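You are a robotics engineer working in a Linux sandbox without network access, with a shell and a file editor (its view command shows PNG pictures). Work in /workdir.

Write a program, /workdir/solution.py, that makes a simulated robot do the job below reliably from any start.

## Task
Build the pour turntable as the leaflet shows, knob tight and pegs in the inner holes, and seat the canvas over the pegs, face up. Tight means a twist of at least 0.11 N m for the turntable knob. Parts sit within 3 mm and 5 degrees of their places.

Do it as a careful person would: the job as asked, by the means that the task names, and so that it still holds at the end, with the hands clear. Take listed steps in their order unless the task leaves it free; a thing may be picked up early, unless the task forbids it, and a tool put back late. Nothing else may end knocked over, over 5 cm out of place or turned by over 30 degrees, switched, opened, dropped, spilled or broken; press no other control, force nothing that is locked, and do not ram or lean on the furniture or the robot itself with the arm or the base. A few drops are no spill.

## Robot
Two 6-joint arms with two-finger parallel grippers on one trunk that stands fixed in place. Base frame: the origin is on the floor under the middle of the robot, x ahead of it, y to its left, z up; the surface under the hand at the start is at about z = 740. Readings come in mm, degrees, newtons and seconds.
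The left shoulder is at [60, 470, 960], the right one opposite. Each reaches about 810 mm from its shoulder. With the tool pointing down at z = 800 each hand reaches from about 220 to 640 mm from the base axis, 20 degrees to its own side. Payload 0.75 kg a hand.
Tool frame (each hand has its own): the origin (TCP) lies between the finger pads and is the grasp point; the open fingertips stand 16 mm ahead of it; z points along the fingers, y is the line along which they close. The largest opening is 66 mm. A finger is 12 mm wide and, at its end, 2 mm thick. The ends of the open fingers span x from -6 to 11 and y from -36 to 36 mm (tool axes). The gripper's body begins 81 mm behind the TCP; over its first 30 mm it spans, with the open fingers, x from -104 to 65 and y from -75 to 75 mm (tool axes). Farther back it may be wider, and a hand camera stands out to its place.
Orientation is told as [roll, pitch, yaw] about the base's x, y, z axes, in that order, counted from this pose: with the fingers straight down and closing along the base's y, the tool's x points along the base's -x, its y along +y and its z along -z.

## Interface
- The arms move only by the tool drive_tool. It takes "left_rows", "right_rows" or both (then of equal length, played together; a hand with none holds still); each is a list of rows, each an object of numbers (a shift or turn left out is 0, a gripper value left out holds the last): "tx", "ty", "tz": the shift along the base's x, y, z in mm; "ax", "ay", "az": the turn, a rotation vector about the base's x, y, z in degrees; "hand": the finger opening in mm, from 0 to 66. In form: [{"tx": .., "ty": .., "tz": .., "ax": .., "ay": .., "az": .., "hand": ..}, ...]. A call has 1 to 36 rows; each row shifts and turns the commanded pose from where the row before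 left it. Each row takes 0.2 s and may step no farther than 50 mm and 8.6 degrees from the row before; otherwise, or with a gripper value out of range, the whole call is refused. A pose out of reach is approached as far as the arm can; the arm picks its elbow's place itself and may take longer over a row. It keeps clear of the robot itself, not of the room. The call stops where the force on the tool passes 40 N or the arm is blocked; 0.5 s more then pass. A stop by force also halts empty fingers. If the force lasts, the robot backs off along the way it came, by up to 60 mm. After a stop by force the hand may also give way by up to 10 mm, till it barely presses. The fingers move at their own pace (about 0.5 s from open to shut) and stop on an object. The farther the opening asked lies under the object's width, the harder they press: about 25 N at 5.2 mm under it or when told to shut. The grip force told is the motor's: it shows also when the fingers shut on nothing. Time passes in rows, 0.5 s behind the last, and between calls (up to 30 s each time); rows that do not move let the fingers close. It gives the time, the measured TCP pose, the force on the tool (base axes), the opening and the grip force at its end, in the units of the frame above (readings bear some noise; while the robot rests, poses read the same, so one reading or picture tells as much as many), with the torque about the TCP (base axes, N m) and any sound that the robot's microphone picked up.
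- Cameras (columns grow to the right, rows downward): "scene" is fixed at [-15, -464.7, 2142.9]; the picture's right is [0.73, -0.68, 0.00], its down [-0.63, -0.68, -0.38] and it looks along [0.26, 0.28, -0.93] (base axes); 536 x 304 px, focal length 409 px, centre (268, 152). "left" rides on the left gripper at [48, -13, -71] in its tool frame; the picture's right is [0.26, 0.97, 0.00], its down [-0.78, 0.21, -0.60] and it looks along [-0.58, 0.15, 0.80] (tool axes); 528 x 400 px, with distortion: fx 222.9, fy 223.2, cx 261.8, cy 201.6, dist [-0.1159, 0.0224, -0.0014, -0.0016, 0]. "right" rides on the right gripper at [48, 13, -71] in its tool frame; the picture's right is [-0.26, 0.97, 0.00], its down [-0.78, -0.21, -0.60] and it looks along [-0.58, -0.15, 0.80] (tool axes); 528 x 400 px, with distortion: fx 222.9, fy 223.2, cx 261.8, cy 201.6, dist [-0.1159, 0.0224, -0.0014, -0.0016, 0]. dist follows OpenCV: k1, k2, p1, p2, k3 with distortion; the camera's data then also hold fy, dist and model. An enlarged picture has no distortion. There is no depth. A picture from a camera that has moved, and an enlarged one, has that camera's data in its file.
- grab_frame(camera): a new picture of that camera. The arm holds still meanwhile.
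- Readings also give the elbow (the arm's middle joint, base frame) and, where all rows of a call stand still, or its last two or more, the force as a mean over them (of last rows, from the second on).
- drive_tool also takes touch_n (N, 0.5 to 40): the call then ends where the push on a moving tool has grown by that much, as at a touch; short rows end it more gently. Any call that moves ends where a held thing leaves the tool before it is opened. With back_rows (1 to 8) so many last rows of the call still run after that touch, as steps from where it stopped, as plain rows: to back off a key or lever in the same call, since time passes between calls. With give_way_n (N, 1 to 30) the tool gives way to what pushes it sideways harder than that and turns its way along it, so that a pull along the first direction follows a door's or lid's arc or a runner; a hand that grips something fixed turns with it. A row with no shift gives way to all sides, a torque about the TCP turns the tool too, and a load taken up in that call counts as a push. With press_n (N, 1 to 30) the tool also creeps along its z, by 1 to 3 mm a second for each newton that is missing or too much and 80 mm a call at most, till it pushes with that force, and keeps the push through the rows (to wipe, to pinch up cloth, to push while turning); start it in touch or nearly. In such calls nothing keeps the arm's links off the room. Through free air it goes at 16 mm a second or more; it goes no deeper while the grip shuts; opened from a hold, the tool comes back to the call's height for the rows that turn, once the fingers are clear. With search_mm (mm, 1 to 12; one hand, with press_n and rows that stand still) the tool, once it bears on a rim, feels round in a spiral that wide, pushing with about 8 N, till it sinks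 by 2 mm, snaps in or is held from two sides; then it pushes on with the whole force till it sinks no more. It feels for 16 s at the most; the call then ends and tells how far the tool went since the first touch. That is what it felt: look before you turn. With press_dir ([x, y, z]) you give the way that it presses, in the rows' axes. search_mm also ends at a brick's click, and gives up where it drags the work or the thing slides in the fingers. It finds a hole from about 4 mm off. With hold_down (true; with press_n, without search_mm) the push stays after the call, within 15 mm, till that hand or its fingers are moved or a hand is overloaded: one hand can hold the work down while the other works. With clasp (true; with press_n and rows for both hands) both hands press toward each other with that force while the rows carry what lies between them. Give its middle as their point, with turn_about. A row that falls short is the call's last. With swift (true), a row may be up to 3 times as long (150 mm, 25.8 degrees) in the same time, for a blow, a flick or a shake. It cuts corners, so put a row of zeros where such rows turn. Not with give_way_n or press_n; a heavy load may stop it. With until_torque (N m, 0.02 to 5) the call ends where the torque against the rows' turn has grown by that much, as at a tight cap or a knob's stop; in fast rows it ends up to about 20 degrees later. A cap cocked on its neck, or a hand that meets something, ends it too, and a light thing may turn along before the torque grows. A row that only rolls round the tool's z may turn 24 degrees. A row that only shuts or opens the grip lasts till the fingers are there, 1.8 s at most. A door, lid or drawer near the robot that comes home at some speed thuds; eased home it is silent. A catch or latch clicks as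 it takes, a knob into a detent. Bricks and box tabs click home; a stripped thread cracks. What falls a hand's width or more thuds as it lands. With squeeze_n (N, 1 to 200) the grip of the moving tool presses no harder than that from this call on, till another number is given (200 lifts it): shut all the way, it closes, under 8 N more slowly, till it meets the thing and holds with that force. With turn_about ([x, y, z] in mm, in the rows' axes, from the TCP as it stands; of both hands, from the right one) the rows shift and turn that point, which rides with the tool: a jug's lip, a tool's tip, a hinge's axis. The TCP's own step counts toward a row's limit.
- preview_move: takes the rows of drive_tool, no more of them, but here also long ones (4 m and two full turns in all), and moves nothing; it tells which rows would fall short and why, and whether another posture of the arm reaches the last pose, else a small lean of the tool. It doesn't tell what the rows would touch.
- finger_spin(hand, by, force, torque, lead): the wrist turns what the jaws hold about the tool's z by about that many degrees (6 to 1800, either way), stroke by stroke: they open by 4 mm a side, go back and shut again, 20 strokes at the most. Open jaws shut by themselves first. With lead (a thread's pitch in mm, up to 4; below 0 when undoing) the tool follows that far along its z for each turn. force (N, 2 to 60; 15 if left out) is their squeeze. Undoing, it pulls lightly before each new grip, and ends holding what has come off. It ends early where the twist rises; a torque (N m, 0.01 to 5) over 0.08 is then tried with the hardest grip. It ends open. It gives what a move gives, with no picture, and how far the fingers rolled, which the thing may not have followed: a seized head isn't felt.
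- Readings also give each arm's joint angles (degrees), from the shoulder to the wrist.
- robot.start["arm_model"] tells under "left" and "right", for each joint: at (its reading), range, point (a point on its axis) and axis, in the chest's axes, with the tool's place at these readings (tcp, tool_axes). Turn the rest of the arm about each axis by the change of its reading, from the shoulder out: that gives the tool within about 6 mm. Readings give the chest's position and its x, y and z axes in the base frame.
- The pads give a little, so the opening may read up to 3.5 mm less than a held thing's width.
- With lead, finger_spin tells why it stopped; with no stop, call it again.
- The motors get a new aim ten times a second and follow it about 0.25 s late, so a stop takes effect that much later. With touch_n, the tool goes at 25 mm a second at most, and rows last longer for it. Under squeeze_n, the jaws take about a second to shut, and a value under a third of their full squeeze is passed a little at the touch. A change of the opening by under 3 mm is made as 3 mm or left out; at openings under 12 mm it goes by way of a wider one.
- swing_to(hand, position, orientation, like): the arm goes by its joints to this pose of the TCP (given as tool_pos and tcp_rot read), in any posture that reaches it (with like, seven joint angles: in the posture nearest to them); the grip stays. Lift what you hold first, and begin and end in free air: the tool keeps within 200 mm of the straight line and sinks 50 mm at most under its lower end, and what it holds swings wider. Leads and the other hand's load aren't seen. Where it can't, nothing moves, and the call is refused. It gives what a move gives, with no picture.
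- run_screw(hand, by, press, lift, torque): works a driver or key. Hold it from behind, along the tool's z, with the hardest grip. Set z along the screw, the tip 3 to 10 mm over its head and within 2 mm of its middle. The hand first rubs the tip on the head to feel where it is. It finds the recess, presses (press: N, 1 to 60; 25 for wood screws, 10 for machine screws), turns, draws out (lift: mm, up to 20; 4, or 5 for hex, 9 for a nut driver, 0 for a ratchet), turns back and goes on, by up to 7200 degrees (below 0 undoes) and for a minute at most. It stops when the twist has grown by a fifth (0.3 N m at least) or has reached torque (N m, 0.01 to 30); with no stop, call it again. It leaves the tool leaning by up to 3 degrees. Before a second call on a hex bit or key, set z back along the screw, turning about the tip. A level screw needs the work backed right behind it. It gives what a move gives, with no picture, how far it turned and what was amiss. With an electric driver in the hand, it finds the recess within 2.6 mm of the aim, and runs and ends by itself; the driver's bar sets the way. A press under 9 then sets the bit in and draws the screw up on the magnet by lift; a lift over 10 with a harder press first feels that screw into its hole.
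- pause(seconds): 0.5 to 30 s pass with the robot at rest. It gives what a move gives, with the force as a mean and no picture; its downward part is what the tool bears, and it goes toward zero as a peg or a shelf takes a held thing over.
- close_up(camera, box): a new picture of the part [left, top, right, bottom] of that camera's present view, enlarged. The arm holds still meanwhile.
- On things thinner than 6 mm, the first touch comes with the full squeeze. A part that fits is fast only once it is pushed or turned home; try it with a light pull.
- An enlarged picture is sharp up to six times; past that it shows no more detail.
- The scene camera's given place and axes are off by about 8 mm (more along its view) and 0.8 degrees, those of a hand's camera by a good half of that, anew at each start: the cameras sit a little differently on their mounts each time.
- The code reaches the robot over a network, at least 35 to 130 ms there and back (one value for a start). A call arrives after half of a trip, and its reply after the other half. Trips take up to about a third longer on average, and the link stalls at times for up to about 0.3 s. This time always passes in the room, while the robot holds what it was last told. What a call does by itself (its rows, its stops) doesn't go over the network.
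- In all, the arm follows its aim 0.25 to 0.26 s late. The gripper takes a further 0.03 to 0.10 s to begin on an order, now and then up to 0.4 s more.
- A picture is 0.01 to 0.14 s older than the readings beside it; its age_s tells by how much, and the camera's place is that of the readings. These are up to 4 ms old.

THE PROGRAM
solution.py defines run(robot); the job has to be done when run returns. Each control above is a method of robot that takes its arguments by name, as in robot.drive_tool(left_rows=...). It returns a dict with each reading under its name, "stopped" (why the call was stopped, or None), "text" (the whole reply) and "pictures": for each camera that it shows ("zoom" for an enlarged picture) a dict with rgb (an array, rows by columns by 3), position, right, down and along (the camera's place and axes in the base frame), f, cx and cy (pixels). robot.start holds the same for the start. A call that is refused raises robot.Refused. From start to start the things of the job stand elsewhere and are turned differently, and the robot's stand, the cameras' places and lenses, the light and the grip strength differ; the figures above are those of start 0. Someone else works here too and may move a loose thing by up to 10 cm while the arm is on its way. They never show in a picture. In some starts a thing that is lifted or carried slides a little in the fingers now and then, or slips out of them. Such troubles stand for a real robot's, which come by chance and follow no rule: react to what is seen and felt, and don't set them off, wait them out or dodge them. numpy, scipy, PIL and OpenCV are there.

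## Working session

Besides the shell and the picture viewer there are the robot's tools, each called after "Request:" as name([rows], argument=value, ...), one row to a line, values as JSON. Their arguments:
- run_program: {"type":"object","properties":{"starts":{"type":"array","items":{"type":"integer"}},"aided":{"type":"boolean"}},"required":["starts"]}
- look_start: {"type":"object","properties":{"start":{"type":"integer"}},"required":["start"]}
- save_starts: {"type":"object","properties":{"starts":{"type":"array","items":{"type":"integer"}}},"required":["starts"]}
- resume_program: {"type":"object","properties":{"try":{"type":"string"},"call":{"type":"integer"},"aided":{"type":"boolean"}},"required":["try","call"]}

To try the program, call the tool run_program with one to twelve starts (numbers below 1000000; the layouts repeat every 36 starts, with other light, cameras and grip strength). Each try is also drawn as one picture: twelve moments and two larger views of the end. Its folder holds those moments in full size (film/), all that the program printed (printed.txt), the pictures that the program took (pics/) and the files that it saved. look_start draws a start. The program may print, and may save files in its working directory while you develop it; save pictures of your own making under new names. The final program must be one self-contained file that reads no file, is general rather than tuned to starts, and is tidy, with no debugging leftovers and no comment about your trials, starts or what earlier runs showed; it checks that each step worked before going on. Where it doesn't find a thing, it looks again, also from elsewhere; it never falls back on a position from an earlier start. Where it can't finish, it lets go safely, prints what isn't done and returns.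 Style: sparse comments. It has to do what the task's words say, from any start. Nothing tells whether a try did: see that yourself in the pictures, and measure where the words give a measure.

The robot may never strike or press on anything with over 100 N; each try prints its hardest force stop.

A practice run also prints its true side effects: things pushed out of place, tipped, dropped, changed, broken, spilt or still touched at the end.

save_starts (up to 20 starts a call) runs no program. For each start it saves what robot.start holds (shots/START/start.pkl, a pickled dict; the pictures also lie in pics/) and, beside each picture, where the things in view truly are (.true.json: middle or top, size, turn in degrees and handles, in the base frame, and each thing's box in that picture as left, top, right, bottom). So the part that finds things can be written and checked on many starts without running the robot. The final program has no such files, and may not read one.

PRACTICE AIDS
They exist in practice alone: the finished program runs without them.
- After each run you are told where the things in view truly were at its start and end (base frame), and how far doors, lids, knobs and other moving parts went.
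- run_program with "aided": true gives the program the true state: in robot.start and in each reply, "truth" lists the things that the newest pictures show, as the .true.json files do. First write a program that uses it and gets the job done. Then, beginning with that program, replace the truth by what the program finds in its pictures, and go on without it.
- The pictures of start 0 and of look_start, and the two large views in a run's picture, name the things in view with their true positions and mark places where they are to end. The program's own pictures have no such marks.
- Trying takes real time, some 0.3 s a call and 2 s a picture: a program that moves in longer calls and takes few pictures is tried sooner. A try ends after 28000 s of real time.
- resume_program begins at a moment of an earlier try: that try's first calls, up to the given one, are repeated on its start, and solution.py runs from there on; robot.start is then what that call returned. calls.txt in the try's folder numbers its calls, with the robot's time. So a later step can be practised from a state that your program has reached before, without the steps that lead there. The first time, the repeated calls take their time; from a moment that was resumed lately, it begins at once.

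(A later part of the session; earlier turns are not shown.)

View /workdir/runs/054_start191/film.png

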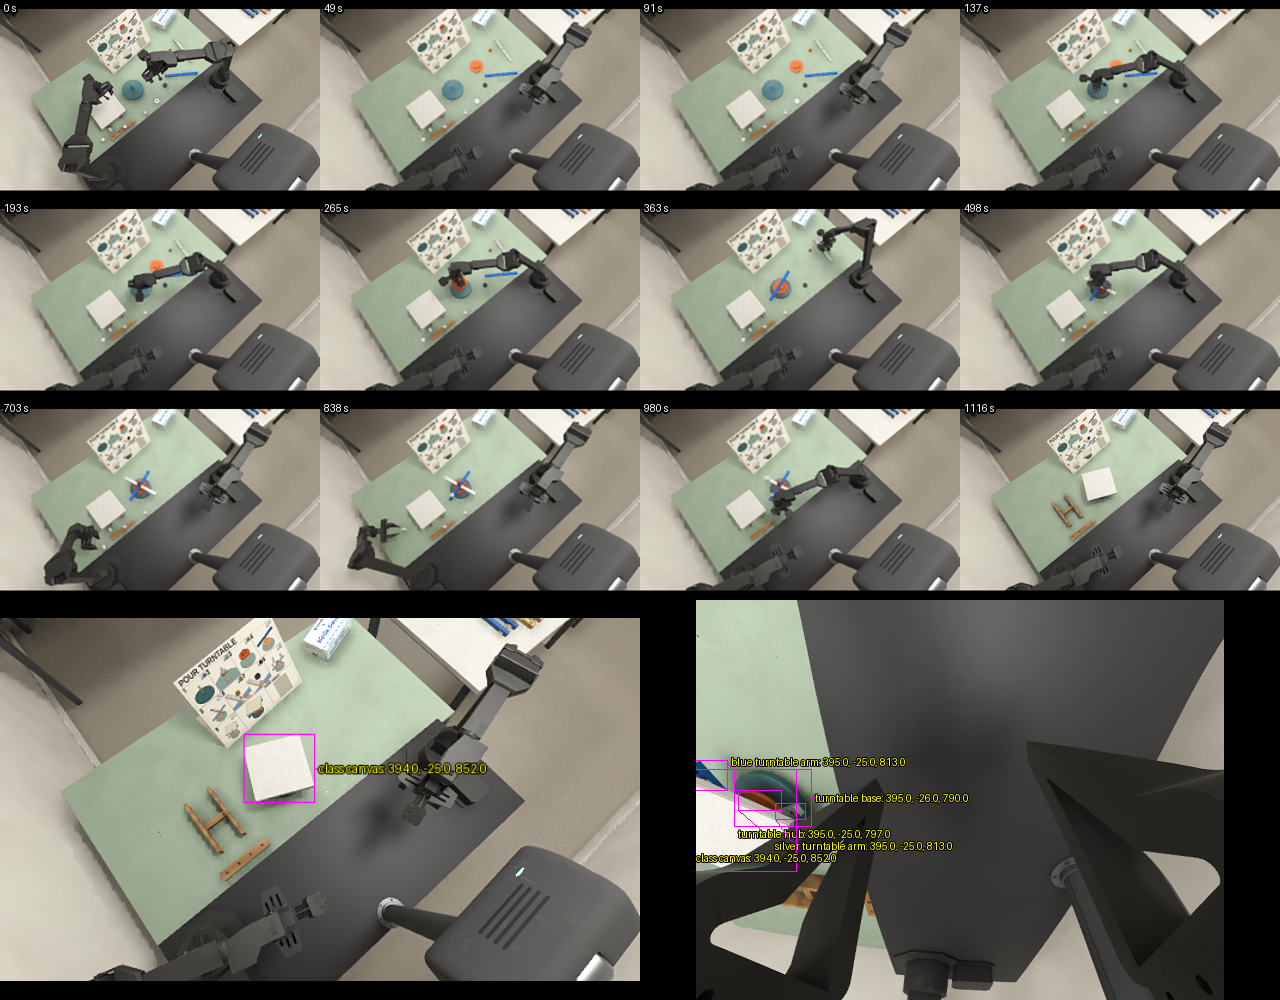

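Request:
run_program(starts=[24,25,26,27,28,29,30,31,32,33,34,35], aided=false)

```text
start 24: the program ran to its end; ended at 1413 s after 997 calls; force stops 0; side effects: none; picture: runs/055_start24/film.png
truly, at the start (base frame, mm): turntable base middle [516.0, 42.0, 790.0], turned 176.0 degrees; thrust bearing middle [594.0, -480.0, 746.0], turned 127.0 degrees; turntable hub middle [637.0, -180.0, 756.0], turned -7.0 degrees; blue turntable arm middle [390.0, -427.0, 746.0], turned 102.0 degrees; silver turntable arm middle [485.0, -263.0, 746.0], turned -96.0 degrees; brass collar middle [617.0, -290.0, 746.0], turned -43.0 degrees; canvas peg middle [434.0, 437.0, 762.0], turned -113.0 degrees; canvas peg middle [443.0, 301.0, 751.0], turned -168.0 degrees; canvas peg middle [437.0, 257.0, 751.0], turned 91.0 degrees; canvas peg middle [398.0, -42.0, 762.0], turned 80.0 degrees; class canvas middle [565.0, 260.0, 793.0], turned -90.0 degrees; turntable knob middle [713.0, -313.0, 747.0], turned 127.0 degrees
truly, at the end (base frame, mm): turntable base middle [411.0, -55.0, 790.0], turned 160.0 degrees; turntable hub middle [411.0, -55.0, 797.0], turned 27.0 degrees; blue turntable arm middle [411.0, -55.0, 813.0], turned -63.0 degrees; silver turntable arm middle [411.0, -55.0, 813.0], turned -151.0 degrees; canvas peg middle [370.0, 27.0, 830.0], turned -175.0 degrees; canvas peg middle [492.0, -10.0, 830.0], turned -100.0 degrees; canvas peg middle [330.0, -99.0, 830.0], turned -173.0 degrees; canvas peg middle [452.0, -137.0, 830.0], turned 106.0 degrees; class canvas middle [411.0, -55.0, 852.0], turned -107.0 degrees
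Trying again: the peg is no longer where it was.
The turntable is built and the canvas is seated.

start 25: the program ran to its end; ended at 1386 s after 927 calls; force stops 0; side effects: none; picture: runs/055_start25/film.png
truly, at the start (base frame, mm): turntable base middle [491.0, -18.0, 790.0], turned 178.0 degrees; thrust bearing middle [511.0, -434.0, 746.0], turned -120.0 degrees; turntable hub middle [671.0, -123.0, 756.0], turned -5.0 degrees; blue turntable arm middle [377.0, -372.0, 746.0], turned -99.0 degrees; silver turntable arm middle [438.0, -487.0, 746.0], turned 88.0 degrees; brass collar middle [555.0, -294.0, 746.0], turned -31.0 degrees; canvas peg middle [490.0, 349.0, 762.0], turned 119.0 degrees; canvas peg middle [429.0, 281.0, 751.0], turned -96.0 degrees; canvas peg middle [385.0, 185.0, 767.0], turned -90.0 degrees; canvas peg middle [627.0, 77.0, 762.0], turned -171.0 degrees; class canvas middle [565.0, 210.0, 793.0], turned -90.0 degrees; turntable knob middle [580.0, -573.0, 747.0], turned 128.0 degrees
truly, at the end (base frame, mm): turntable base middle [434.0, -88.0, 790.0], turned 171.0 degrees; turntable hub middle [434.0, -88.0, 797.0], turned -56.0 degrees; blue turntable arm middle [434.0, -89.0, 813.0], turned -145.0 degrees; silver turntable arm middle [434.0, -89.0, 813.0], turned 124.0 degrees; brass collar middle [433.0, -88.0, 825.0], turned -34.0 degrees; canvas peg middle [382.0, -12.0, 830.0], turned 142.0 degrees; canvas peg middle [358.0, -141.0, 831.0], turned -98.0 degrees; canvas peg middle [508.0, -35.0, 831.0], turned -169.0 degrees; canvas peg middle [627.0, 77.0, 762.0], turned -171.0 degrees; class canvas middle [565.0, 210.0, 793.0], turned -90.0 degrees; turntable knob middle [434.0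, -88.0, 839.0], turned -37.0 degrees
Trying again: the blue arm is no longer where it was.
Trying again: the peg cannot be reached.
Trying again: the peg cannot be reached.
Trying again: the peg cannot be reached.
Trying again: the peg cannot be reached.
Trying again: the peg cannot be reached.
Trying again: the peg cannot be reached.
Trying again: the peg cannot be reached.
Trying again: the peg cannot be reached.
Trying again: the peg cannot be reached.
Trying again: the peg cannot be reached.
Trying again: the peg cannot be reached.
Stopped: the peg cannot be reached. Not done: setting the pegs, seating the canvas.

start 26: the program ran to its end; ended at 1160 s after 890 calls; force stops 0; side effects: none; picture: runs/055_start26/film.png
truly, at the start (base frame, mm): turntable base middle [552.0, 43.0, 790.0], turned -27.0 degrees; thrust bearing middle [557.0, -152.0, 746.0], turned 112.0 degrees; turntable hub middle [687.0, -204.0, 756.0], turned 13.0 degrees; blue turntable arm middle [319.0, -242.0, 746.0], turned -98.0 degrees; silver turntable arm middle [419.0, -354.0, 746.0], turned 94.0 degrees; brass collar middle [355.0, -54.0, 746.0], turned 53.0 degrees; canvas peg middle [368.0, 507.0, 762.0], turned -117.0 degrees; canvas peg middle [343.0, 447.0, 762.0], turned -145.0 degrees; canvas peg middle [399.0, 289.0, 751.0], turned -87.0 degrees; canvas peg middle [337.0, 89.0, 762.0], turned -165.0 degrees; class canvas middle [515.0, 310.0, 793.0], turned -90.0 degrees; turntable knob middle [630.0, -460.0, 747.0], turned 35.0 degrees
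truly, at the end (base frame, mm): turntable base middle [442.0, -91.0, 790.0], turned -29.0 degrees; turntable hub middle [442.0, -91.0, 797.0], turned 31.0 degrees; blue turntable arm middle [442.0, -91.0, 813.0], turned -147.0 degrees; silver turntable arm middle [442.0, -91.0, 813.0], turned 121.0 degrees; canvas peg middle [394.0, -13.0, 830.0], turned -114.0 degrees; canvas peg middle [365.0, -142.0, 831.0], turned 84.0 degrees; canvas peg middle [518.0, -40.0, 831.0], turned -164.0 degrees; canvas peg middle [490.0, -169.0, 831.0], turned -105.0 degrees; class canvas middle [442.0, -91.0, 853.0], turned -103.0 degrees
Trying again: the hub is no longer where it was.
The turntable is built and the canvas is seated.

start 27: the program ran to its end; ended at 1092 s after 880 calls; force stops 0; side effects: none; picture: runs/055_start27/film.png
truly, at the start (base frame, mm): turntable base middle [445.0, 5.0, 790.0], turned 42.0 degrees; thrust bearing middle [501.0, -395.0, 746.0], turned 31.0 degrees; turntable hub middle [548.0, -204.0, 756.0], turned 26.0 degrees; blue turntable arm middle [298.0, -439.0, 746.0], turned -83.0 degrees; silver turntable arm middle [390.0, -365.0, 746.0], turned -85.0 degrees; brass collar middle [541.0, -319.0, 746.0], turned -12.0 degrees; canvas peg middle [386.0, 449.0, 762.0], turned -13.0 degrees; canvas peg middle [316.0, 268.0, 762.0], turned -2.0 degrees; canvas peg middle [260.0, 103.0, 762.0], turned 154.0 degrees; canvas peg middle [257.0, -37.0, 762.0], turned 67.0 degrees; class canvas middle [465.0, 260.0, 793.0], turned -90.0 degrees; turntable knob middle [550.0, -476.0, 747.0], turned 168.0 degrees
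truly, at the end (base frame, mm): turntable base middle [393.0, -61.0, 790.0], turned 78.0 degrees; thrust bearing middle [393.0, -60.0, 775.0], turned 53.0 degrees; turntable hub middle [392.0, -60.0, 797.0], turned 50.0 degrees; blue turntable arm middle [392.0, -60.0, 813.0], turned -131.0 degrees; silver turntable arm middle [393.0, -60.0, 813.0], turned -40.0 degrees; canvas peg middle [322.0, 0.0, 830.0], turned -58.0 degrees; canvas peg middle [452.0, 10.0, 830.0], turned -50.0 degrees; canvas peg middle [332.0, -131.0, 830.0], turned 103.0 degrees; canvas peg middle [463.0, -120.0, 830.0], turned 5.0 degrees; class canvas middle [393.0, -60.0, 852.0], turned -85.0 degrees
Trying again: a peg does not go home.
The turntable is built and the canvas is seated.

start 28: the program ran to its end; ended at 1879 s after 1364 calls; force stops 0; side effects: none; picture: runs/055_start28/film.png
truly, at the start (base frame, mm): turntable base middle [473.0, 10.0, 790.0], turned -90.0 degrees; thrust bearing middle [530.0, -199.0, 746.0], turned 143.0 degrees; turntable hub middle [639.0, -126.0, 756.0], turned -177.0 degrees; blue turntable arm middle [446.0, -359.0, 746.0], turned 51.0 degrees; silver turntable arm middle [697.0, -516.0, 746.0], turned -28.0 degrees; brass collar middle [521.0, -111.0, 746.0], turned 113.0 degrees; canvas peg middle [404.0, 387.0, 762.0], turned 100.0 degrees; canvas peg middle [385.0, 235.0, 767.0], turned -90.0 degrees; canvas peg middle [431.0, 212.0, 762.0], turned -85.0 degrees; canvas peg middle [352.0, -70.0, 762.0], turned -36.0 degrees; class canvas middle [565.0, 210.0, 793.0], turned -90.0 degrees; turntable knob middle [684.0, -322.0, 747.0], turned -95.0 degrees
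truly, at the end (base frame, mm): turntable base middle [393.0, -57.0, 790.0], turned -66.0 degrees; thrust bearing middle [392.0, -57.0, 775.0], turned 142.0 degrees; turntable hub middle [393.0, -57.0, 797.0], turned -67.0 degrees; blue turntable arm middle [393.0, -58.0, 813.0], turned 115.0 degrees; silver turntable arm middle [393.0, -58.0, 813.0], turned 23.0 degrees; brass collar middle [393.0, -57.0, 825.0], turned 152.0 degrees; canvas peg middle [354.0, 26.0, 830.0], turned 98.0 degrees; canvas peg middle [308.0, -94.0, 830.0], turned 154.0 degrees; canvas peg middle [479.0, -21.0, 830.0], turned -83.0 degrees; canvas peg middle [433.0, -141.0, 830.0], turned -13.0 degrees; class canvas middle [393.0, -58.0, 851.0], turned -111.0 degrees
Trying again: the right hand cannot reach that far.
Trying again: the peg is not on the turntable.
Trying again: the peg could not be made out.
The turntable is built and the canvas is seated.

start 29: the program ran to its end; ended at 1073 s after 798 calls; force stops 0; side effects: none; picture: runs/055_start29/film.png
truly, at the start (base frame, mm): turntable base middle [430.0, 16.0, 790.0], turned 21.0 degrees; thrust bearing middle [490.0, -144.0, 746.0], turned 36.0 degrees; turntable hub middle [483.0, -250.0, 756.0], turned -7.0 degrees; blue turntable arm middle [282.0, -378.0, 746.0], turned -113.0 degrees; silver turntable arm middle [405.0, -487.0, 746.0], turned -76.0 degrees; brass collar middle [579.0, -151.0, 746.0], turned 22.0 degrees; canvas peg middle [234.0, 390.0, 762.0], turned -16.0 degrees; canvas peg middle [235.0, 285.0, 767.0], turned -90.0 degrees; canvas peg middle [251.0, 20.0, 762.0], turned 0.0 degrees; canvas peg middle [256.0, -70.0, 762.0], turned -166.0 degrees; class canvas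 middle [415.0, 260.0, 793.0], turned -90.0 degrees; turntable knob middle [569.0, -374.0, 747.0], turned 156.0 degrees
truly, at the end (base frame, mm): turntable base middle [368.0, -33.0, 790.0], turned 8.0 degrees; thrust bearing middle [367.0, -33.0, 775.0], turned 55.0 degrees; turntable hub middle [368.0, -33.0, 797.0], turned -50.0 degrees; blue turntable arm middle [368.0, -33.0, 813.0], turned 129.0 degrees; silver turntable arm middle [368.0, -33.0, 813.0], turned 38.0 degrees; canvas peg middle [310.0, 38.0, 830.0], turned 69.0 degrees; canvas peg middle [441.0, 23.0, 830.0], turned 130.0 degrees; canvas peg middle [426.0, -106.0, 830.0], turned 33.0 degrees; class canvas middle [368.0, -33.0, 852.0], turned -97.0 degrees
The turntable is built and the canvas is seated.

start 30: the program ran to its end; ended at 1334 s after 933 calls; force stops 0; side effects: none; picture: runs/055_start30/film.png
truly, at the start (base frame, mm): turntable base middle [426.0, 141.0, 790.0], turned 94.0 degrees; thrust bearing middle [523.0, -308.0, 746.0], turned 177.0 degrees; turntable hub middle [558.0, -176.0, 756.0], turned 62.0 degrees; blue turntable arm middle [262.0, -258.0, 746.0], turned -90.0 degrees; silver turntable arm middle [361.0, -314.0, 746.0], turned 85.0 degrees; brass collar middle [494.0, -71.0, 746.0], turned 100.0 degrees; canvas peg middle [298.0, 474.0, 762.0], turned 152.0 degrees; canvas peg middle [320.0, 391.0, 762.0], turned 65.0 degrees; canvas peg middle [285.0, 335.0, 767.0], turned -90.0 degrees; canvas peg middle [272.0, 145.0, 762.0], turned 4.0 degrees; class canvas middle [465.0, 360.0, 793.0], turned -90.0 degrees; turntable knob middle [396.0, -37.0, 747.0], turned 43.0 degrees
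truly, at the end (base frame, mm): turntable base middle [367.0, -21.0, 790.0], turned 74.0 degrees; turntable hub middle [366.0, -21.0, 797.0], turned 100.0 degrees; blue turntable arm middle [366.0, -22.0, 813.0], turned -170.0 degrees; silver turntable arm middle [366.0, -22.0, 813.0], turned 103.0 degrees; canvas peg middle [346.0, 68.0, 830.0], turned -6.0 degrees; canvas peg middle [386.0, -112.0, 830.0], turned -111.0 degrees; canvas peg middle [276.0, -38.0, 830.0], turned -83.0 degrees; class canvas middle [367.0, -22.0, 852.0], turned -124.0 degrees
Trying again: the hand did not get down to the peg.
The turntable is built and the canvas is seated.

start 31: the program ran to its end; ended at 1227 s after 920 calls; force stops 0; side effects: none; picture: runs/055_start31/film.png
truly, at the start (base frame, mm): turntable base middle [514.0, -213.0, 790.0], turned -2.0 degrees; thrust bearing middle [599.0, -417.0, 746.0], turned 109.0 degrees; turntable hub middle [349.0, -80.0, 756.0], turned 167.0 degrees; blue turntable arm middle [620.0, -580.0, 746.0], turned 160.0 degrees; silver turntable arm middle [384.0, -401.0, 746.0], turned -91.0 degrees; brass collar middle [651.0, -152.0, 746.0], turned -88.0 degrees; canvas peg middle [501.0, 373.0, 762.0], turned 130.0 degrees; canvas peg middle [335.0, 235.0, 767.0], turned -90.0 degrees; canvas peg middle [376.0, 188.0, 762.0], turned 112.0 degrees; canvas peg middle [433.0, 53.0, 762.0], turned 91.0 degrees; class canvas middle [515.0, 210.0, 793.0], turned -90.0 degrees; turntable knob middle [331.0, -353.0, 747.0], turned -153.0 degrees
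truly, at the end (base frame, mm): turntable base middle [437.0, -100.0, 790.0], turned 7.0 degrees; turntable hub middle [437.0, -100.0, 797.0], turned 47.0 degrees; blue turntable arm middle [438.0, -100.0, 813.0], turned 137.0 degrees; silver turntable arm middle [438.0, -100.0, 813.0], turned 45.0 degrees; canvas peg middle [505.0, -163.0, 830.0], turned 32.0 degrees; canvas peg middle [371.0, -37.0, 831.0], turned -16.0 degrees; canvas peg middle [373.0, -164.0, 831.0], turned -70.0 degrees; class canvas middle [438.0, -100.0, 852.0], turned -89.0 degrees; turntable knob middle [437.0, -100.0, 839.0], turned 0.0 degrees
The turntable is built and the canvas is seated.

start 32: the program ran to its end; ended at 1372 s after 975 calls; force stops 0; side effects: none; picture: runs/055_start32/film.png
truly, at the start (base frame, mm): turntable base middle [507.0, -12.0, 790.0], turned 162.0 degrees; thrust bearing middle [415.0, -278.0, 746.0], turned 118.0 degrees; turntable hub middle [530.0, -243.0, 756.0], turned 5.0 degrees; blue turntable arm middle [296.0, -170.0, 746.0], turned -71.0 degrees; silver turntable arm middle [459.0, -539.0, 746.0], turned -140.0 degrees; brass collar middle [502.0, -385.0, 746.0], turned 32.0 degrees; canvas peg middle [334.0, 410.0, 762.0], turned 172.0 degrees; canvas peg middle [250.0, 345.0, 762.0], turned -145.0 degrees; canvas peg middle [231.0, 164.0, 751.0], turned -90.0 degrees; canvas peg middle [347.0, 55.0, 762.0], turned -14.0 degrees; class canvas middle [465.0, 210.0, 793.0], turned -90.0 degrees; turntable knob middle [392.0, -199.0, 747.0], turned -71.0 degrees
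truly, at the end (base frame, mm): turntable base middle [422.0, -74.0, 790.0], turned -168.0 degrees; turntable hub middle [422.0, -74.0, 797.0], turned -152.0 degrees; blue turntable arm middle [422.0, -74.0, 813.0], turned 30.0 degrees; silver turntable arm middle [422.0, -74.0, 813.0], turned 117.0 degrees; canvas peg middle [464.0, -155.0, 830.0], turned -127.0 degrees; canvas peg middle [502.0, -28.0, 830.0], turned -78.0 degrees; canvas peg middle [379.0, 8.0, 830.0], turned -177.0 degrees; canvas peg middle [342.0, -120.0, 830.0], turned 18.0 degrees; class canvas middle [421.0, -74.0, 852.0], turned -107.0 degrees
Trying again: the hand did not get down to the peg.
The turntable is built and the canvas is seated.

start 33: the program ran to its end; ended at 1303 s after 967 calls; force stops 0; side effects: none; picture: runs/055_start33/film.png
truly, at the start (base frame, mm): turntable base middle [546.0, 72.0, 790.0], turned 107.0 degrees; thrust bearing middle [481.0, -127.0, 746.0], turned -153.0 degrees; turntable hub middle [615.0, -193.0, 756.0], turned -14.0 degrees; blue turntable arm middle [385.0, -239.0, 746.0], turned -93.0 degrees; silver turntable arm middle [596.0, -447.0, 746.0], turned -26.0 degrees; brass collar middle [486.0, -183.0, 746.0], turned -76.0 degrees; canvas peg middle [390.0, 510.0, 751.0], turned 3.0 degrees; canvas peg middle [385.0, 385.0, 767.0], turned -90.0 degrees; canvas peg middle [433.0, 366.0, 762.0], turned 179.0 degrees; canvas peg middle [363.0, 178.0, 762.0], turned 128.0 degrees; class canvas middle [565.0, 360.0, 793.0], turned -90.0 degrees; turntable knob middle [651.0, -332.0, 747.0], turned 160.0 degrees
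truly, at the end (base frame, mm): turntable base middle [419.0, -63.0, 790.0], turned 76.0 degrees; thrust bearing middle [419.0, -63.0, 775.0], turned 172.0 degrees; turntable hub middle [419.0, -63.0, 797.0], turned -61.0 degrees; blue turntable arm middle [419.0, -63.0, 813.0], turned 121.0 degrees; silver turntable arm middle [419.0, -63.0, 813.0], turned 28.0 degrees; canvas peg middle [372.0, 16.0, 830.0], turned -138.0 degrees; canvas peg middle [500.0, -20.0, 830.0], turned 120.0 degrees; canvas peg middle [466.0, -142.0, 830.0], turned 25.0 degrees; canvas peg middle [338.0, -106.0, 830.0], turned 153.0 degrees; class canvas middle [420.0, -63.0, 852.0], turned -105.0 degrees
Trying again: the silver arm slipped out of the fingers.
The turntable is built and the canvas is seated.

start 34: the program ran to its end; ended at 1110 s after 840 calls; force stops 0; side effects: none; picture: runs/055_start34/film.png
truly, at the start (base frame, mm): turntable base middle [448.0, -19.0, 790.0], turned -97.0 degrees; thrust bearing middle [704.0, -354.0, 746.0], turned 140.0 degrees; turntable hub middle [558.0, -274.0, 756.0], turned -167.0 degrees; blue turntable arm middle [424.0, -266.0, 746.0], turned -79.0 degrees; silver turntable arm middle [429.0, -511.0, 746.0], turned 179.0 degrees; brass collar middle [298.0, -219.0, 746.0], turned 36.0 degrees; canvas peg middle [406.0, 441.0, 762.0], turned 179.0 degrees; canvas peg middle [382.0, 355.0, 762.0], turned -83.0 degrees; canvas peg middle [363.0, 238.0, 762.0], turned -42.0 degrees; canvas peg middle [375.0, 121.0, 762.0], turned -36.0 degrees; class canvas middle [515.0, 260.0, 793.0], turned -90.0 degrees; turntable knob middle [613.0, -412.0, 747.0], turned -31.0 degrees
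truly, at the end (base frame, mm): turntable base middle [377.0, -40.0, 790.0], turned -120.0 degrees; turntable hub middle [378.0, -40.0, 797.0], turned -163.0 degrees; blue turntable arm middle [377.0, -40.0, 813.0], turned -163.0 degrees; silver turntable arm middle [377.0, -40.0, 813.0], turned -71.0 degrees; canvas peg middle [347.0, 47.0, 830.0], turned 107.0 degrees; canvas peg middle [465.0, -13.0, 830.0], turned -144.0 degrees; canvas peg middle [289.0, -66.0, 830.0], turned -130.0 degrees; canvas peg middle [408.0, -128.0, 830.0], turned -72.0 degrees; class canvas middle [378.0, -41.0, 852.0], turned -117.0 degrees
The turntable is built and the canvas is seated.

start 35: the program ran to its end; ended at 1152 s after 873 calls; force stops 0; side effects: none; picture: runs/055_start35/film.png
truly, at the start (base frame, mm): turntable base middle [471.0, -63.0, 790.0], turned -145.0 degrees; thrust bearing middle [654.0, -528.0, 746.0], turned 144.0 degrees; turntable hub middle [548.0, -292.0, 756.0], turned 9.0 degrees; blue turntable arm middle [365.0, -386.0, 746.0], turned -92.0 degrees; silver turntable arm middle [425.0, -328.0, 746.0], turned -93.0 degrees; brass collar middle [679.0, -312.0, 746.0], turned 178.0 degrees; canvas peg middle [455.0, 486.0, 762.0], turned -101.0 degrees; canvas peg middle [480.0, 433.0, 762.0], turned -60.0 degrees; canvas peg middle [434.0, 186.0, 762.0], turned 137.0 degrees; canvas peg middle [476.0, 86.0, 762.0], turned 4.0 degrees; class canvas middle [565.0, 260.0, 793.0], turned -90.0 degrees; turntable knob middle [673.0, -259.0, 747.0], turned 134.0 degrees
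truly, at the end (base frame, mm): turntable base middle [418.0, -69.0, 790.0], turned -162.0 degrees; turntable hub middle [418.0, -69.0, 797.0], turned 120.0 degrees; blue turntable arm middle [418.0, -69.0, 813.0], turned -58.0 degrees; silver turntable arm middle [418.0, -69.0, 813.0], turned 31.0 degrees; canvas peg middle [340.0, -117.0, 830.0], turned -10.0 degrees; canvas peg middle [467.0, -147.0, 830.0], turned 13.0 degrees; canvas peg middle [369.0, 9.0, 831.0], turned 164.0 degrees; canvas peg middle [497.0, -21.0, 831.0], turned 23.0 degrees; class canvas middle [418.0, -69.0, 853.0], turned -103.0 degrees
The turntable is built and the canvas is seated.
```

View /workdir/runs/055_start25/film.png

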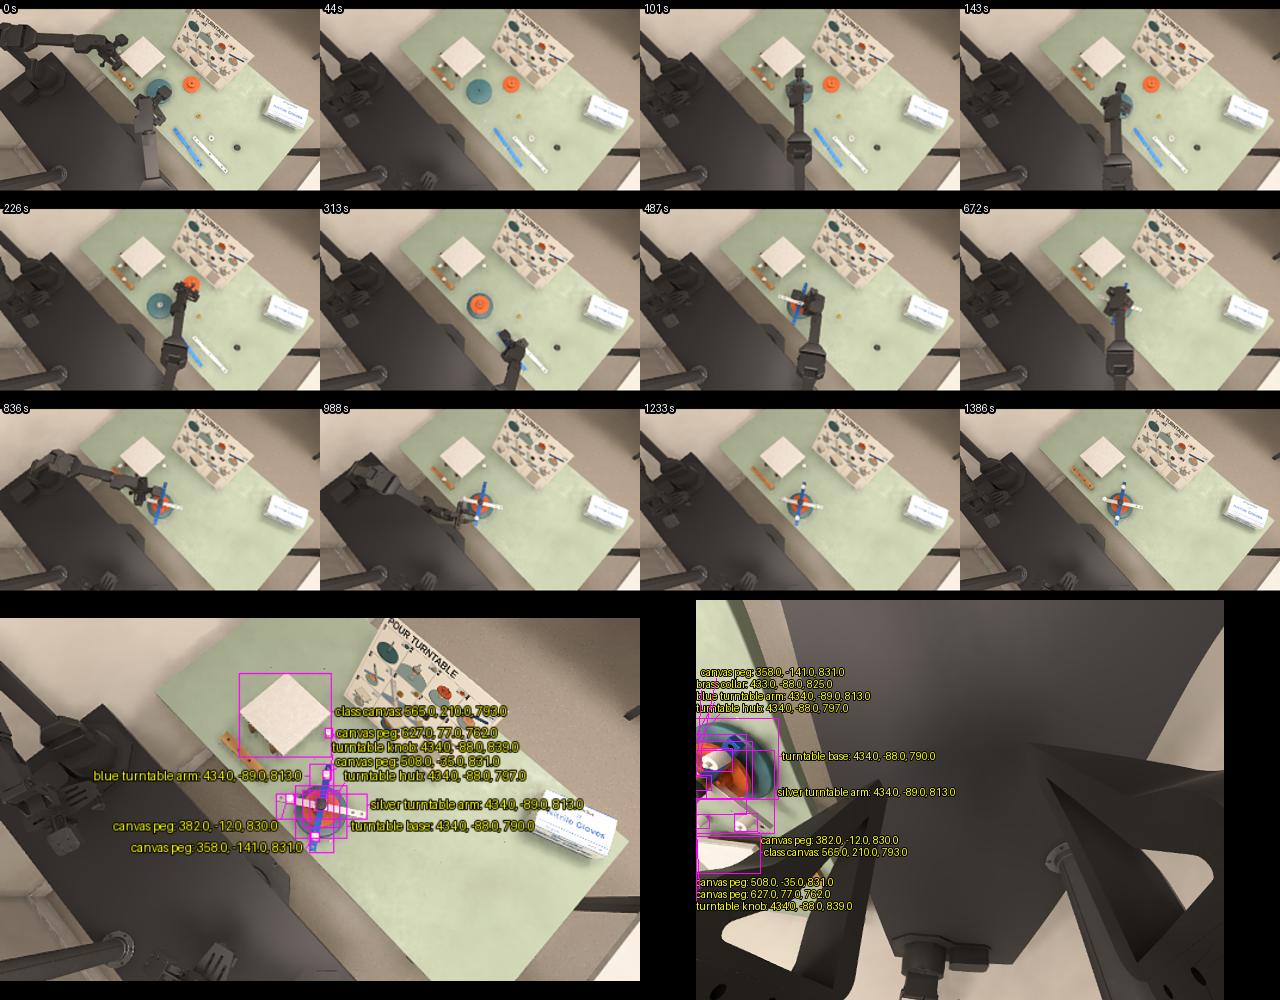

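```bash
cd /workdir && cp solution.py dev/solution_055.py && cp -r src dev/src_055 && cat src/h_handle.py
```

```text
# ---------------------------------------------------------------- taking and placing

Hold = collections.namedtuple('Hold', 'cost arm tool width opening goal')
PINCH = np.array([PAD, 0, 8])
# The length of a push, and how far the hand falls behind when it pushes or drags.
SHOVE, FLEX = 40.0, 12.0
LEANS = (-60, -50, -42, -34, -26, -18, -9, 0, 12, 25, 40, 48)


def pinch(R, spot, floor):
    """The tool's pose with the spot deep between the pads and the fingertips no lower than the floor."""
    lowest = min((R @ (x - PAD, y, 0))[2] for x in (-0.5, 9.5) for y in (-12, 12))
    depth = np.clip((spot[2] + lowest - floor) / -R[2, 2], 1, 14)
    return pose(R, spot - R @ (PAD, 0, 16 - depth))


def stand_off(thing):
    """How far back along its axis the tool waits before it goes for the thing."""
    return 32 + (22 if is_lying(thing.pose) else thing.shape.high[2] - thing.grip[1])


def upright_grasps(thing, rough):
    """Costs, tool poses and widths for pinching a thing. Rough ones only do for shifting it about."""
    T, (height, floor, width) = thing.pose, thing.grip
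    if 'arm' in thing.kind:
        places, cants = ((-30, 30, -70, 70), (0, -10, 10)) if rough else ((-30, 30), (0,))
        for x, flip, lean, cant in itertools.product(places, (0, np.pi), LEANS, cants):
            unseen = x * np.cos(flip) > 0
            cost = (lean / 35) ** 2 + (cant / 12) ** 2 + (abs(x) > 50) * 2 + unseen * 1.5
            yield cost, T @ pinch(facing(flip, lean * DEG, cant * DEG), np.array([x, 0, height]), floor), width
    else:
        on_axis = thing.kind == 'knob' and not rough
        for yaw, lean in itertools.product(range(0, 360, 15), (0,) if on_axis else LEANS):
            tool = T @ pinch(facing(yaw * DEG - yaw_of(T), lean * DEG), height * UP, floor)
            yield (lean / 30) ** 2, tool @ shift(x=(PAD - 1.5) * on_axis), width


def lying_grasps(thing, rough):
    T, yaw, (height, _, width) = thing.pose, top_toward(thing.pose), thing.grip
    under = thing.middle[2] - thing.shape.high[1]
    for flip, lean in itertools.product((0, np.pi), LEANS):
        across = facing(yaw + np.pi / 2 + flip, lean * DEG)
        if 'arm' in thing.kind:
            for x in (-33, 33) * rough:
                yield (lean / 25) ** 2, pinch(across, thing.middle + x * T[:3, 0] + 6 * UP, under + x * T[2, 0] + 11), 12
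            continue
        for along, cant in itertools.product((0, -9, 4) if rough and thing.kind == 'peg' else (0,), (0, -6, 6, -12, 12)):
            R, spot = facing(yaw + flip, lean * DEG, cant * DEG), apply(T, (0, 0, height + along))
            yield (lean / 60) ** 2 + abs(cant) / 6 + abs(along) / 9, pinch(R, spot, max(under + 2, spot[2] - 8)), width
        if rough:
            yield 3 + (lean / 40) ** 2, pinch(across, thing.middle, under + 2), thing.shape.high[2]


class Handler(Worker):
    def effort(self, arm, T, bodies, opening, back, rise):
        """What it costs to work at a pose, which the tool nears along its axis and from above."""
        poses = [T, T @ shift(z=-back), shift(z=rise) @ T]
        cost = 0.0
        for P in poses:
            cost = max(cost, arm.strain(arm.joints(P)))
            if cost == np.inf:
                return cost
        points, room = arm.cloud(opening)
        P = np.vstack([apply(P, points) for P in poses + [T @ shift(z=-back / 2), shift(z=rise / 2) @ T]])
        gaps = clearances(bodies, P, np.tile(room, 5), 15)
        if gaps.min() < 1.5 or (apply(T, points)[:, 2] - room).min() < TABLE + 0.5:
            return np.inf
        looks_up = (T @ arm.mount)[2, 2] > 0
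        return cost + (((15 - gaps) / 6) ** 2).sum() + 5 * looks_up

    @staticmethod
    def comes_free(thing, way, bodies):
        """Whether a thing can be lifted out along that way without meeting anything above it."""
        P = apply(thing.pose, thing.shape.cloud)
        gaps = [clearances(bodies, P + rise * way, np.zeros(len(P)), 12).min() for rise in (0, 15, 30, 45, 60)]
        return min(gaps) >= min(gaps[0] - 4, 10 if way[2] == 1 else 5)

    def holds(self, thing, arms, rough=False, bodies=None):
        """The ways in which a thing can be taken from where it is, best first."""
        bodies, found = bodies or self.world.bodies([thing]), []
        lying = is_lying(thing.pose)
        if not lying and thing.holder is None and thing.kind != 'base' and not self.comes_free(thing, UP, bodies):
            return []
        for (cost, T, width), arm in itertools.product((lying_grasps if lying else upright_grasps)(thing, rough), arms):
            cost += sum(4 for old in thing.bad_holds if old.arm is arm and norm(gap(old.tool, T) * (50, 50, 50, 1, 1, 1)) < 15)
            for gap_, extra in ((9, 0), (5, 1.5)):
                opening = min(width + 2 * gap_, OPEN)
                effort = self.effort(arm, T, bodies, opening, stand_off(thing), 0 if lying else 45)
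                if effort < np.inf and (not lying or self.comes_free(thing, -T[:3, 2], bodies)):
                    found.append(Hold(cost + extra + effort, arm, T, width, opening, None))
                if effort < 2 or arm.strain(arm.joints(T)) == np.inf:
                    break
        return sorted(found, key=lambda hold: hold.cost)

    def plan(self, thing, goals, arms, rise, rough=False, limit=14):
        """The best Hold that also lets the thing be put at one of the goals, which come with their costs."""
        bodies = self.world.bodies([thing] + [other for other in self.world.things if other.rides_on(thing)])
        best = Hold(limit, *[None] * 5)
        goals = sorted(goals, key=lambda goal: goal[0])
        places = np.array([T for _, T in goals]).reshape(-1, 4, 4)
        for hold in self.holds(thing, arms, rough):
            relative = inv(thing.pose) @ hold.tool
            wrists = (places @ relative @ (0, 0, -HAND, 1))[:, :3]
            for cost, goal in itertools.compress(goals, norm(wrists - hold.arm.shoulder) < 600):
                if hold.cost + cost >= best.cost:
                    break
                cost += hold.cost + self.effort(hold.arm, goal @ relative, bodies, hold.opening, 45, rise)
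                if cost < best.cost:
                    best = hold._replace(cost=cost, goal=goal)
        return best if best.arm else None

    def approach(self, thing, hold, back):
        """Stop short of a thing and look once more. Gives the tool's pose at the thing as it is then."""
        arm, start = hold.arm, thing.pose
        self.go(arm, hold.tool @ shift(z=-back), width=OPEN)
        if thing.holder is None:
            sight = self.see(arm, thing, None, self.guesses(thing, 2))
            if sight is None:
                thing.checked = False
                raise Trouble(f'the {thing.kind} is no longer where it was')
            self.learn(arm, thing, sight, anew=True)
        return thing.pose @ inv(start) @ hold.tool

    def take(self, thing, hold):
        """Go down to a thing and shut the fingers on it."""
        arm, T = hold.arm, self.approach(thing, hold, stand_off(thing))
        arm.fingers(hold.opening)
        arm.straight(T @ shift(z=-22), 5)
        if arm.creep(T, PINCH, T[:3, 2]) > 5.5:
            arm.straight(T @ shift(z=-stand_off(thing)))
            thing.checked = False
            thing.bad_holds.append(hold)
            raise Trouble(f'the hand did not get down to the {thing.kind}')
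        arm.ease()
        width = arm.fingers(0)
        local = inv(arm.pose) @ thing.pose
        local = shift(y=-apply(inv(arm.pose) @ T, PINCH)[1]) @ local
        if not -5 < width - hold.width < 2:
            self.release(arm, hold.opening, stand_off(thing))
            thing.checked = False
            thing.bad_holds.append(hold)
            raise Trouble(f'the fingers did not get hold of the {thing.kind}')
        thing.fix(arm, local)
        thing.handled, thing.leads = True, []
        arm.held, arm.grip, arm.opening, arm.source = thing, width, hold.opening, arm.pose

    def pick(self, thing, hold):
        """Take a thing and lift it clear."""
        arm = hold.arm
        self.take(thing, hold)
        near_spindle = norm(thing.pose[:2, 3] - self.part['base'].pose[:2, 3]) < 20
        rise = max(45, (TABLE + TIP_TOP + 15 - thing.pose[2, 3]) * near_spindle)
        way = -hold.tool[:3, 2] if is_lying(thing.pose) else UP
        for length, pace in ((12, 4), (rise - 12, 8)):
            arm.straight(shift(*length * way) @ arm.tool(arm.want), pace)
            self.check_grip(arm)
        self.see_held(arm)

    def see_held(self, arm, needed=True):
        """Measure how the thing lies in the fingers."""
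        self.check_grip(arm)
        thing, sigma = arm.held, np.array([0.7 * DEG, 2.5 * DEG, 1 * DEG, 1, 0.3, 1])
        swings = np.radians([0, 12, -12, 24, -24, 36, -36])
        swung = [arm.pose @ shift(*PINCH) @ spin(y=a) @ shift(*-PINCH) @ thing.local for a in swings]
        sight = self.see(arm, thing, sigma, enough=0.78) or self.see(arm, thing, None, [(T, 2.5 * sigma) for T in swung])
        if sight:
            thing.local = inv(arm.pose) @ sight.pose
        elif needed:
            raise Trouble(f'the {thing.kind} cannot be made out in the fingers')

    def release(self, arm, opening, back):
        """Open the fingers and draw back along the tool's axis."""
        arm.held = None
        arm.fingers(opening)
        arm.straight(arm.tool(arm.want) @ shift(z=-back), 7)

    def sink(self, arm, goal, entry=0.0, push=4.0, enough=3.0):
        """Lower the held thing until it is borne, and rub it off any rim. Gives its height over the goal then."""
        local, point = arm.held.local, arm.held.local[:3, 3]
        for _ in range(5):
            height = arm.creep(shift(z=-3) @ goal @ inv(local), point, push=push, guided=entry + 2) - 3
            self.check_grip(arm)
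            if not enough < height < entry + 4 or not arm.rub(point, (2.5, 3, 3.5, 4, 4.5, 5, 5, 5)):
                break
            goal = shift(*-arm.miss(goal @ inv(local), point)[3:5]) @ goal
            entry = min(entry, height)
        return height

    def set_down(self, arm, goal):
        """Put what the hand holds on the table."""
        thing = arm.held
        self.go(arm, shift(z=25) @ goal @ inv(thing.local))
        self.see_held(arm, needed=False)
        self.sink(arm, goal, push=2.5, enough=np.inf)
        thing.rest(self.resting(thing, thing.pose))
        self.release(arm, arm.opening, stand_off(thing))

    def free_room(self, skip, lane=None):
        """A lookup of the distance from points on the table to its edges, to all that stands on it and to a lane."""
        free = cv2.erode(self.table_top.astype(np.uint8), np.ones((9, 9)))
        cells = lambda P: np.round((np.asarray(P)[..., :2] - CORNER) / CELL).astype(np.int32)[..., ::-1]
        for thing in self.world.standing(skip):
            for solid in thing.shape.solids:
                cv2.fillConvexPoly(free, cv2.convexHull(cells(apply(thing.pose, solid.corners))), 0)
        if lane is not None:
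            start, end = (tuple(cells(p).tolist()) for p in lane)
            cv2.line(free, start, end, 0, int(170 / CELL))
            cv2.circle(free, end, int(125 / CELL), 0, -1)
        room = cv2.distanceTransform(np.pad(free, 1), cv2.DIST_L2, 5)[1:-1, 1:-1] * CELL
        return lambda P: room[tuple(np.moveaxis(np.clip(cells(P)[..., ::-1], 0, np.array(MAP_SIZE) - 1), -1, 0))]

    def free_spots(self, thing, arms, lane=None):
        """Poses on the table where the thing is in nobody's way and handy for one of the arms, with their costs."""
        base, here = self.part['base'].pose[:2, 3], thing.middle[:2]
        room, found = self.free_room([thing], lane or (base, base)), []
        lying, bar = is_lying(thing.pose), 'arm' in thing.kind
        for xy in itertools.product(range(230, 640, 22), range(-680, 560, 22)):
            reach = np.array([norm(xy - arm.shoulder[:2]) for arm in arms])
            cost = ((np.maximum(reach - 500, 0) / 60) ** 2 + (np.maximum(300 - reach, 0) / 40) ** 2).min() + norm(here - xy) / 400
            if cost > 10 or room(xy) < 25:
                continue
            for yaw in np.arange(0, 360, 30) * DEG:
                T = shift(*xy, TABLE) @ spin(z=yaw)
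                gap_ = room(apply(T, thing.shape.cloud)).min() if bar else room(xy) - thing.shape.high[0]
                crowded = (max((100 if lying else 45) - gap_, 0) / (30 if lying else 15)) ** 2
                if gap_ < 14:
                    continue
                if lying and bar:  # set on an edge, it falls flat
                    found += [(cost + crowded, shift(z=7.1) @ T @ spin(x=way * 45 * DEG)) for way in (-1, 1)]
                elif lying:
                    tools = [pose(facing(yaw + flip, 42 * DEG * np.cos(flip)), (*xy, TABLE + 15)) for flip in (0, np.pi)]
                    later = min(arm.strain(arm.joints(tool)) for arm in arms for tool in tools)
                    found += [(cost + crowded + later + 2, laid(thing, xy, yaw))] + [(cost + crowded, T)] * (thing.kind != 'peg')
                else:
                    found.append((cost + crowded, T))
        spots = []
        for cost, T in sorted(found, key=lambda spot: spot[0]):
            if len(spots) < 400 and cost < 20 and not (
                    spots and (np.abs(np.array([old for _, old in spots]) - T) < (0.3, 0.3, 0.3, 40)).all((1, 2)).any()):
                spots.append((cost, T))
        return spots

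    def aside_plan(self, thing, arms, lane=None):
        return self.plan(thing, self.free_spots(thing, arms, lane), self.arms, 45, True, 30)

    def push_plan(self, thing):
        """A Hold for pushing a thing, with two fingertips, to where it can be gripped."""
        start, middle, bar = thing.pose, thing.middle, 'arm' in thing.kind
        P, bodies, others = apply(start, thing.shape.cloud), self.world.bodies(), self.world.bodies([thing])
        width, best = min(thing.shape.high[0], 40), Hold(40, *[None] * 5)
        for heading in yaw_of(start) + (np.array([90, 270]) if bar else np.arange(0, 360, 30)) * DEG:
            way = turn((0, 0, heading))[:, 0]
            behind = np.r_[(middle - way * ((middle - P) @ way).max())[:2], TABLE + 7]
            gaps = [clearances(others, P + t * SHOVE * way, np.zeros(len(P)), 12).min() for t in (0, 0.3, 0.6, 1)]
            pushes = []
            for flip, lean, back, arm in itertools.product((0, 168, 180, 192), range(-40, 41, 8), range(11, 27, 3), self.arms):
                T = pinch(facing(heading + flip * DEG, lean * DEG), behind - back * way, TABLE + 4)
                cost = self.effort(arm, T, bodies, width, 45, 0) + self.effort(arm, shift(*SHOVE * way) @ T, others, width, 45, 0)
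                pushes.append(Hold(cost + (lean / 35) ** 2 + (back / 20) ** 2, arm, T, width, width, shift(*SHOVE * way) @ start))
            push = min(pushes, key=lambda push: push.cost)
            if push.cost < best.cost and min(gaps) >= min(gaps[0], 8) and self.free_room([thing])(push.goal[:3, 3]) > 10:
                moved = Thing(thing.kind)
                moved.rest(push.goal)
                too_far = max(min(norm(moved.middle - arm.shoulder) for arm in self.arms) - 670, 0) / 3
                cost = push.cost + min((hold.cost for hold in self.holds(moved, self.arms, True, others)), default=25 + too_far)
                best = min(best, push._replace(cost=cost), key=lambda push: push.cost)
        return best if best.arm else None

    def push(self, thing, hold):
        arm, start = hold.arm, thing.pose
        T = self.approach(thing, hold, 45)
        way = hold.goal[:3, 3] - start[:3, 3]
        arm.fingers(hold.opening)
        if arm.creep(T, PINCH, T[:3, 2]) < 3:
            arm.straight(shift(*way + FLEX * unit(way)) @ arm.tool(arm.want), 4)
            thing.rest(shift(*way) @ thing.pose)
            arm.straight(shift(*-FLEX * unit(way)) @ arm.tool(arm.want))
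        arm.straight(arm.tool(arm.want) @ shift(z=-45))
        thing.checked = False

    def move_aside(self, thing, arms, lane=None):
        """Bring a thing to a free spot that is handy for one of the arms, or at least out of a tight corner."""
        if not thing.checked:
            self.inspect(thing)
        if hold := self.aside_plan(thing, arms, lane):
            self.pick(thing, hold)
            self.set_down(hold.arm, hold.goal)
        elif hold := self.push_plan(thing):
            self.push(thing, hold)
        else:
            thing.forget()
            raise Trouble(f'the {thing.kind} cannot be reached')
```

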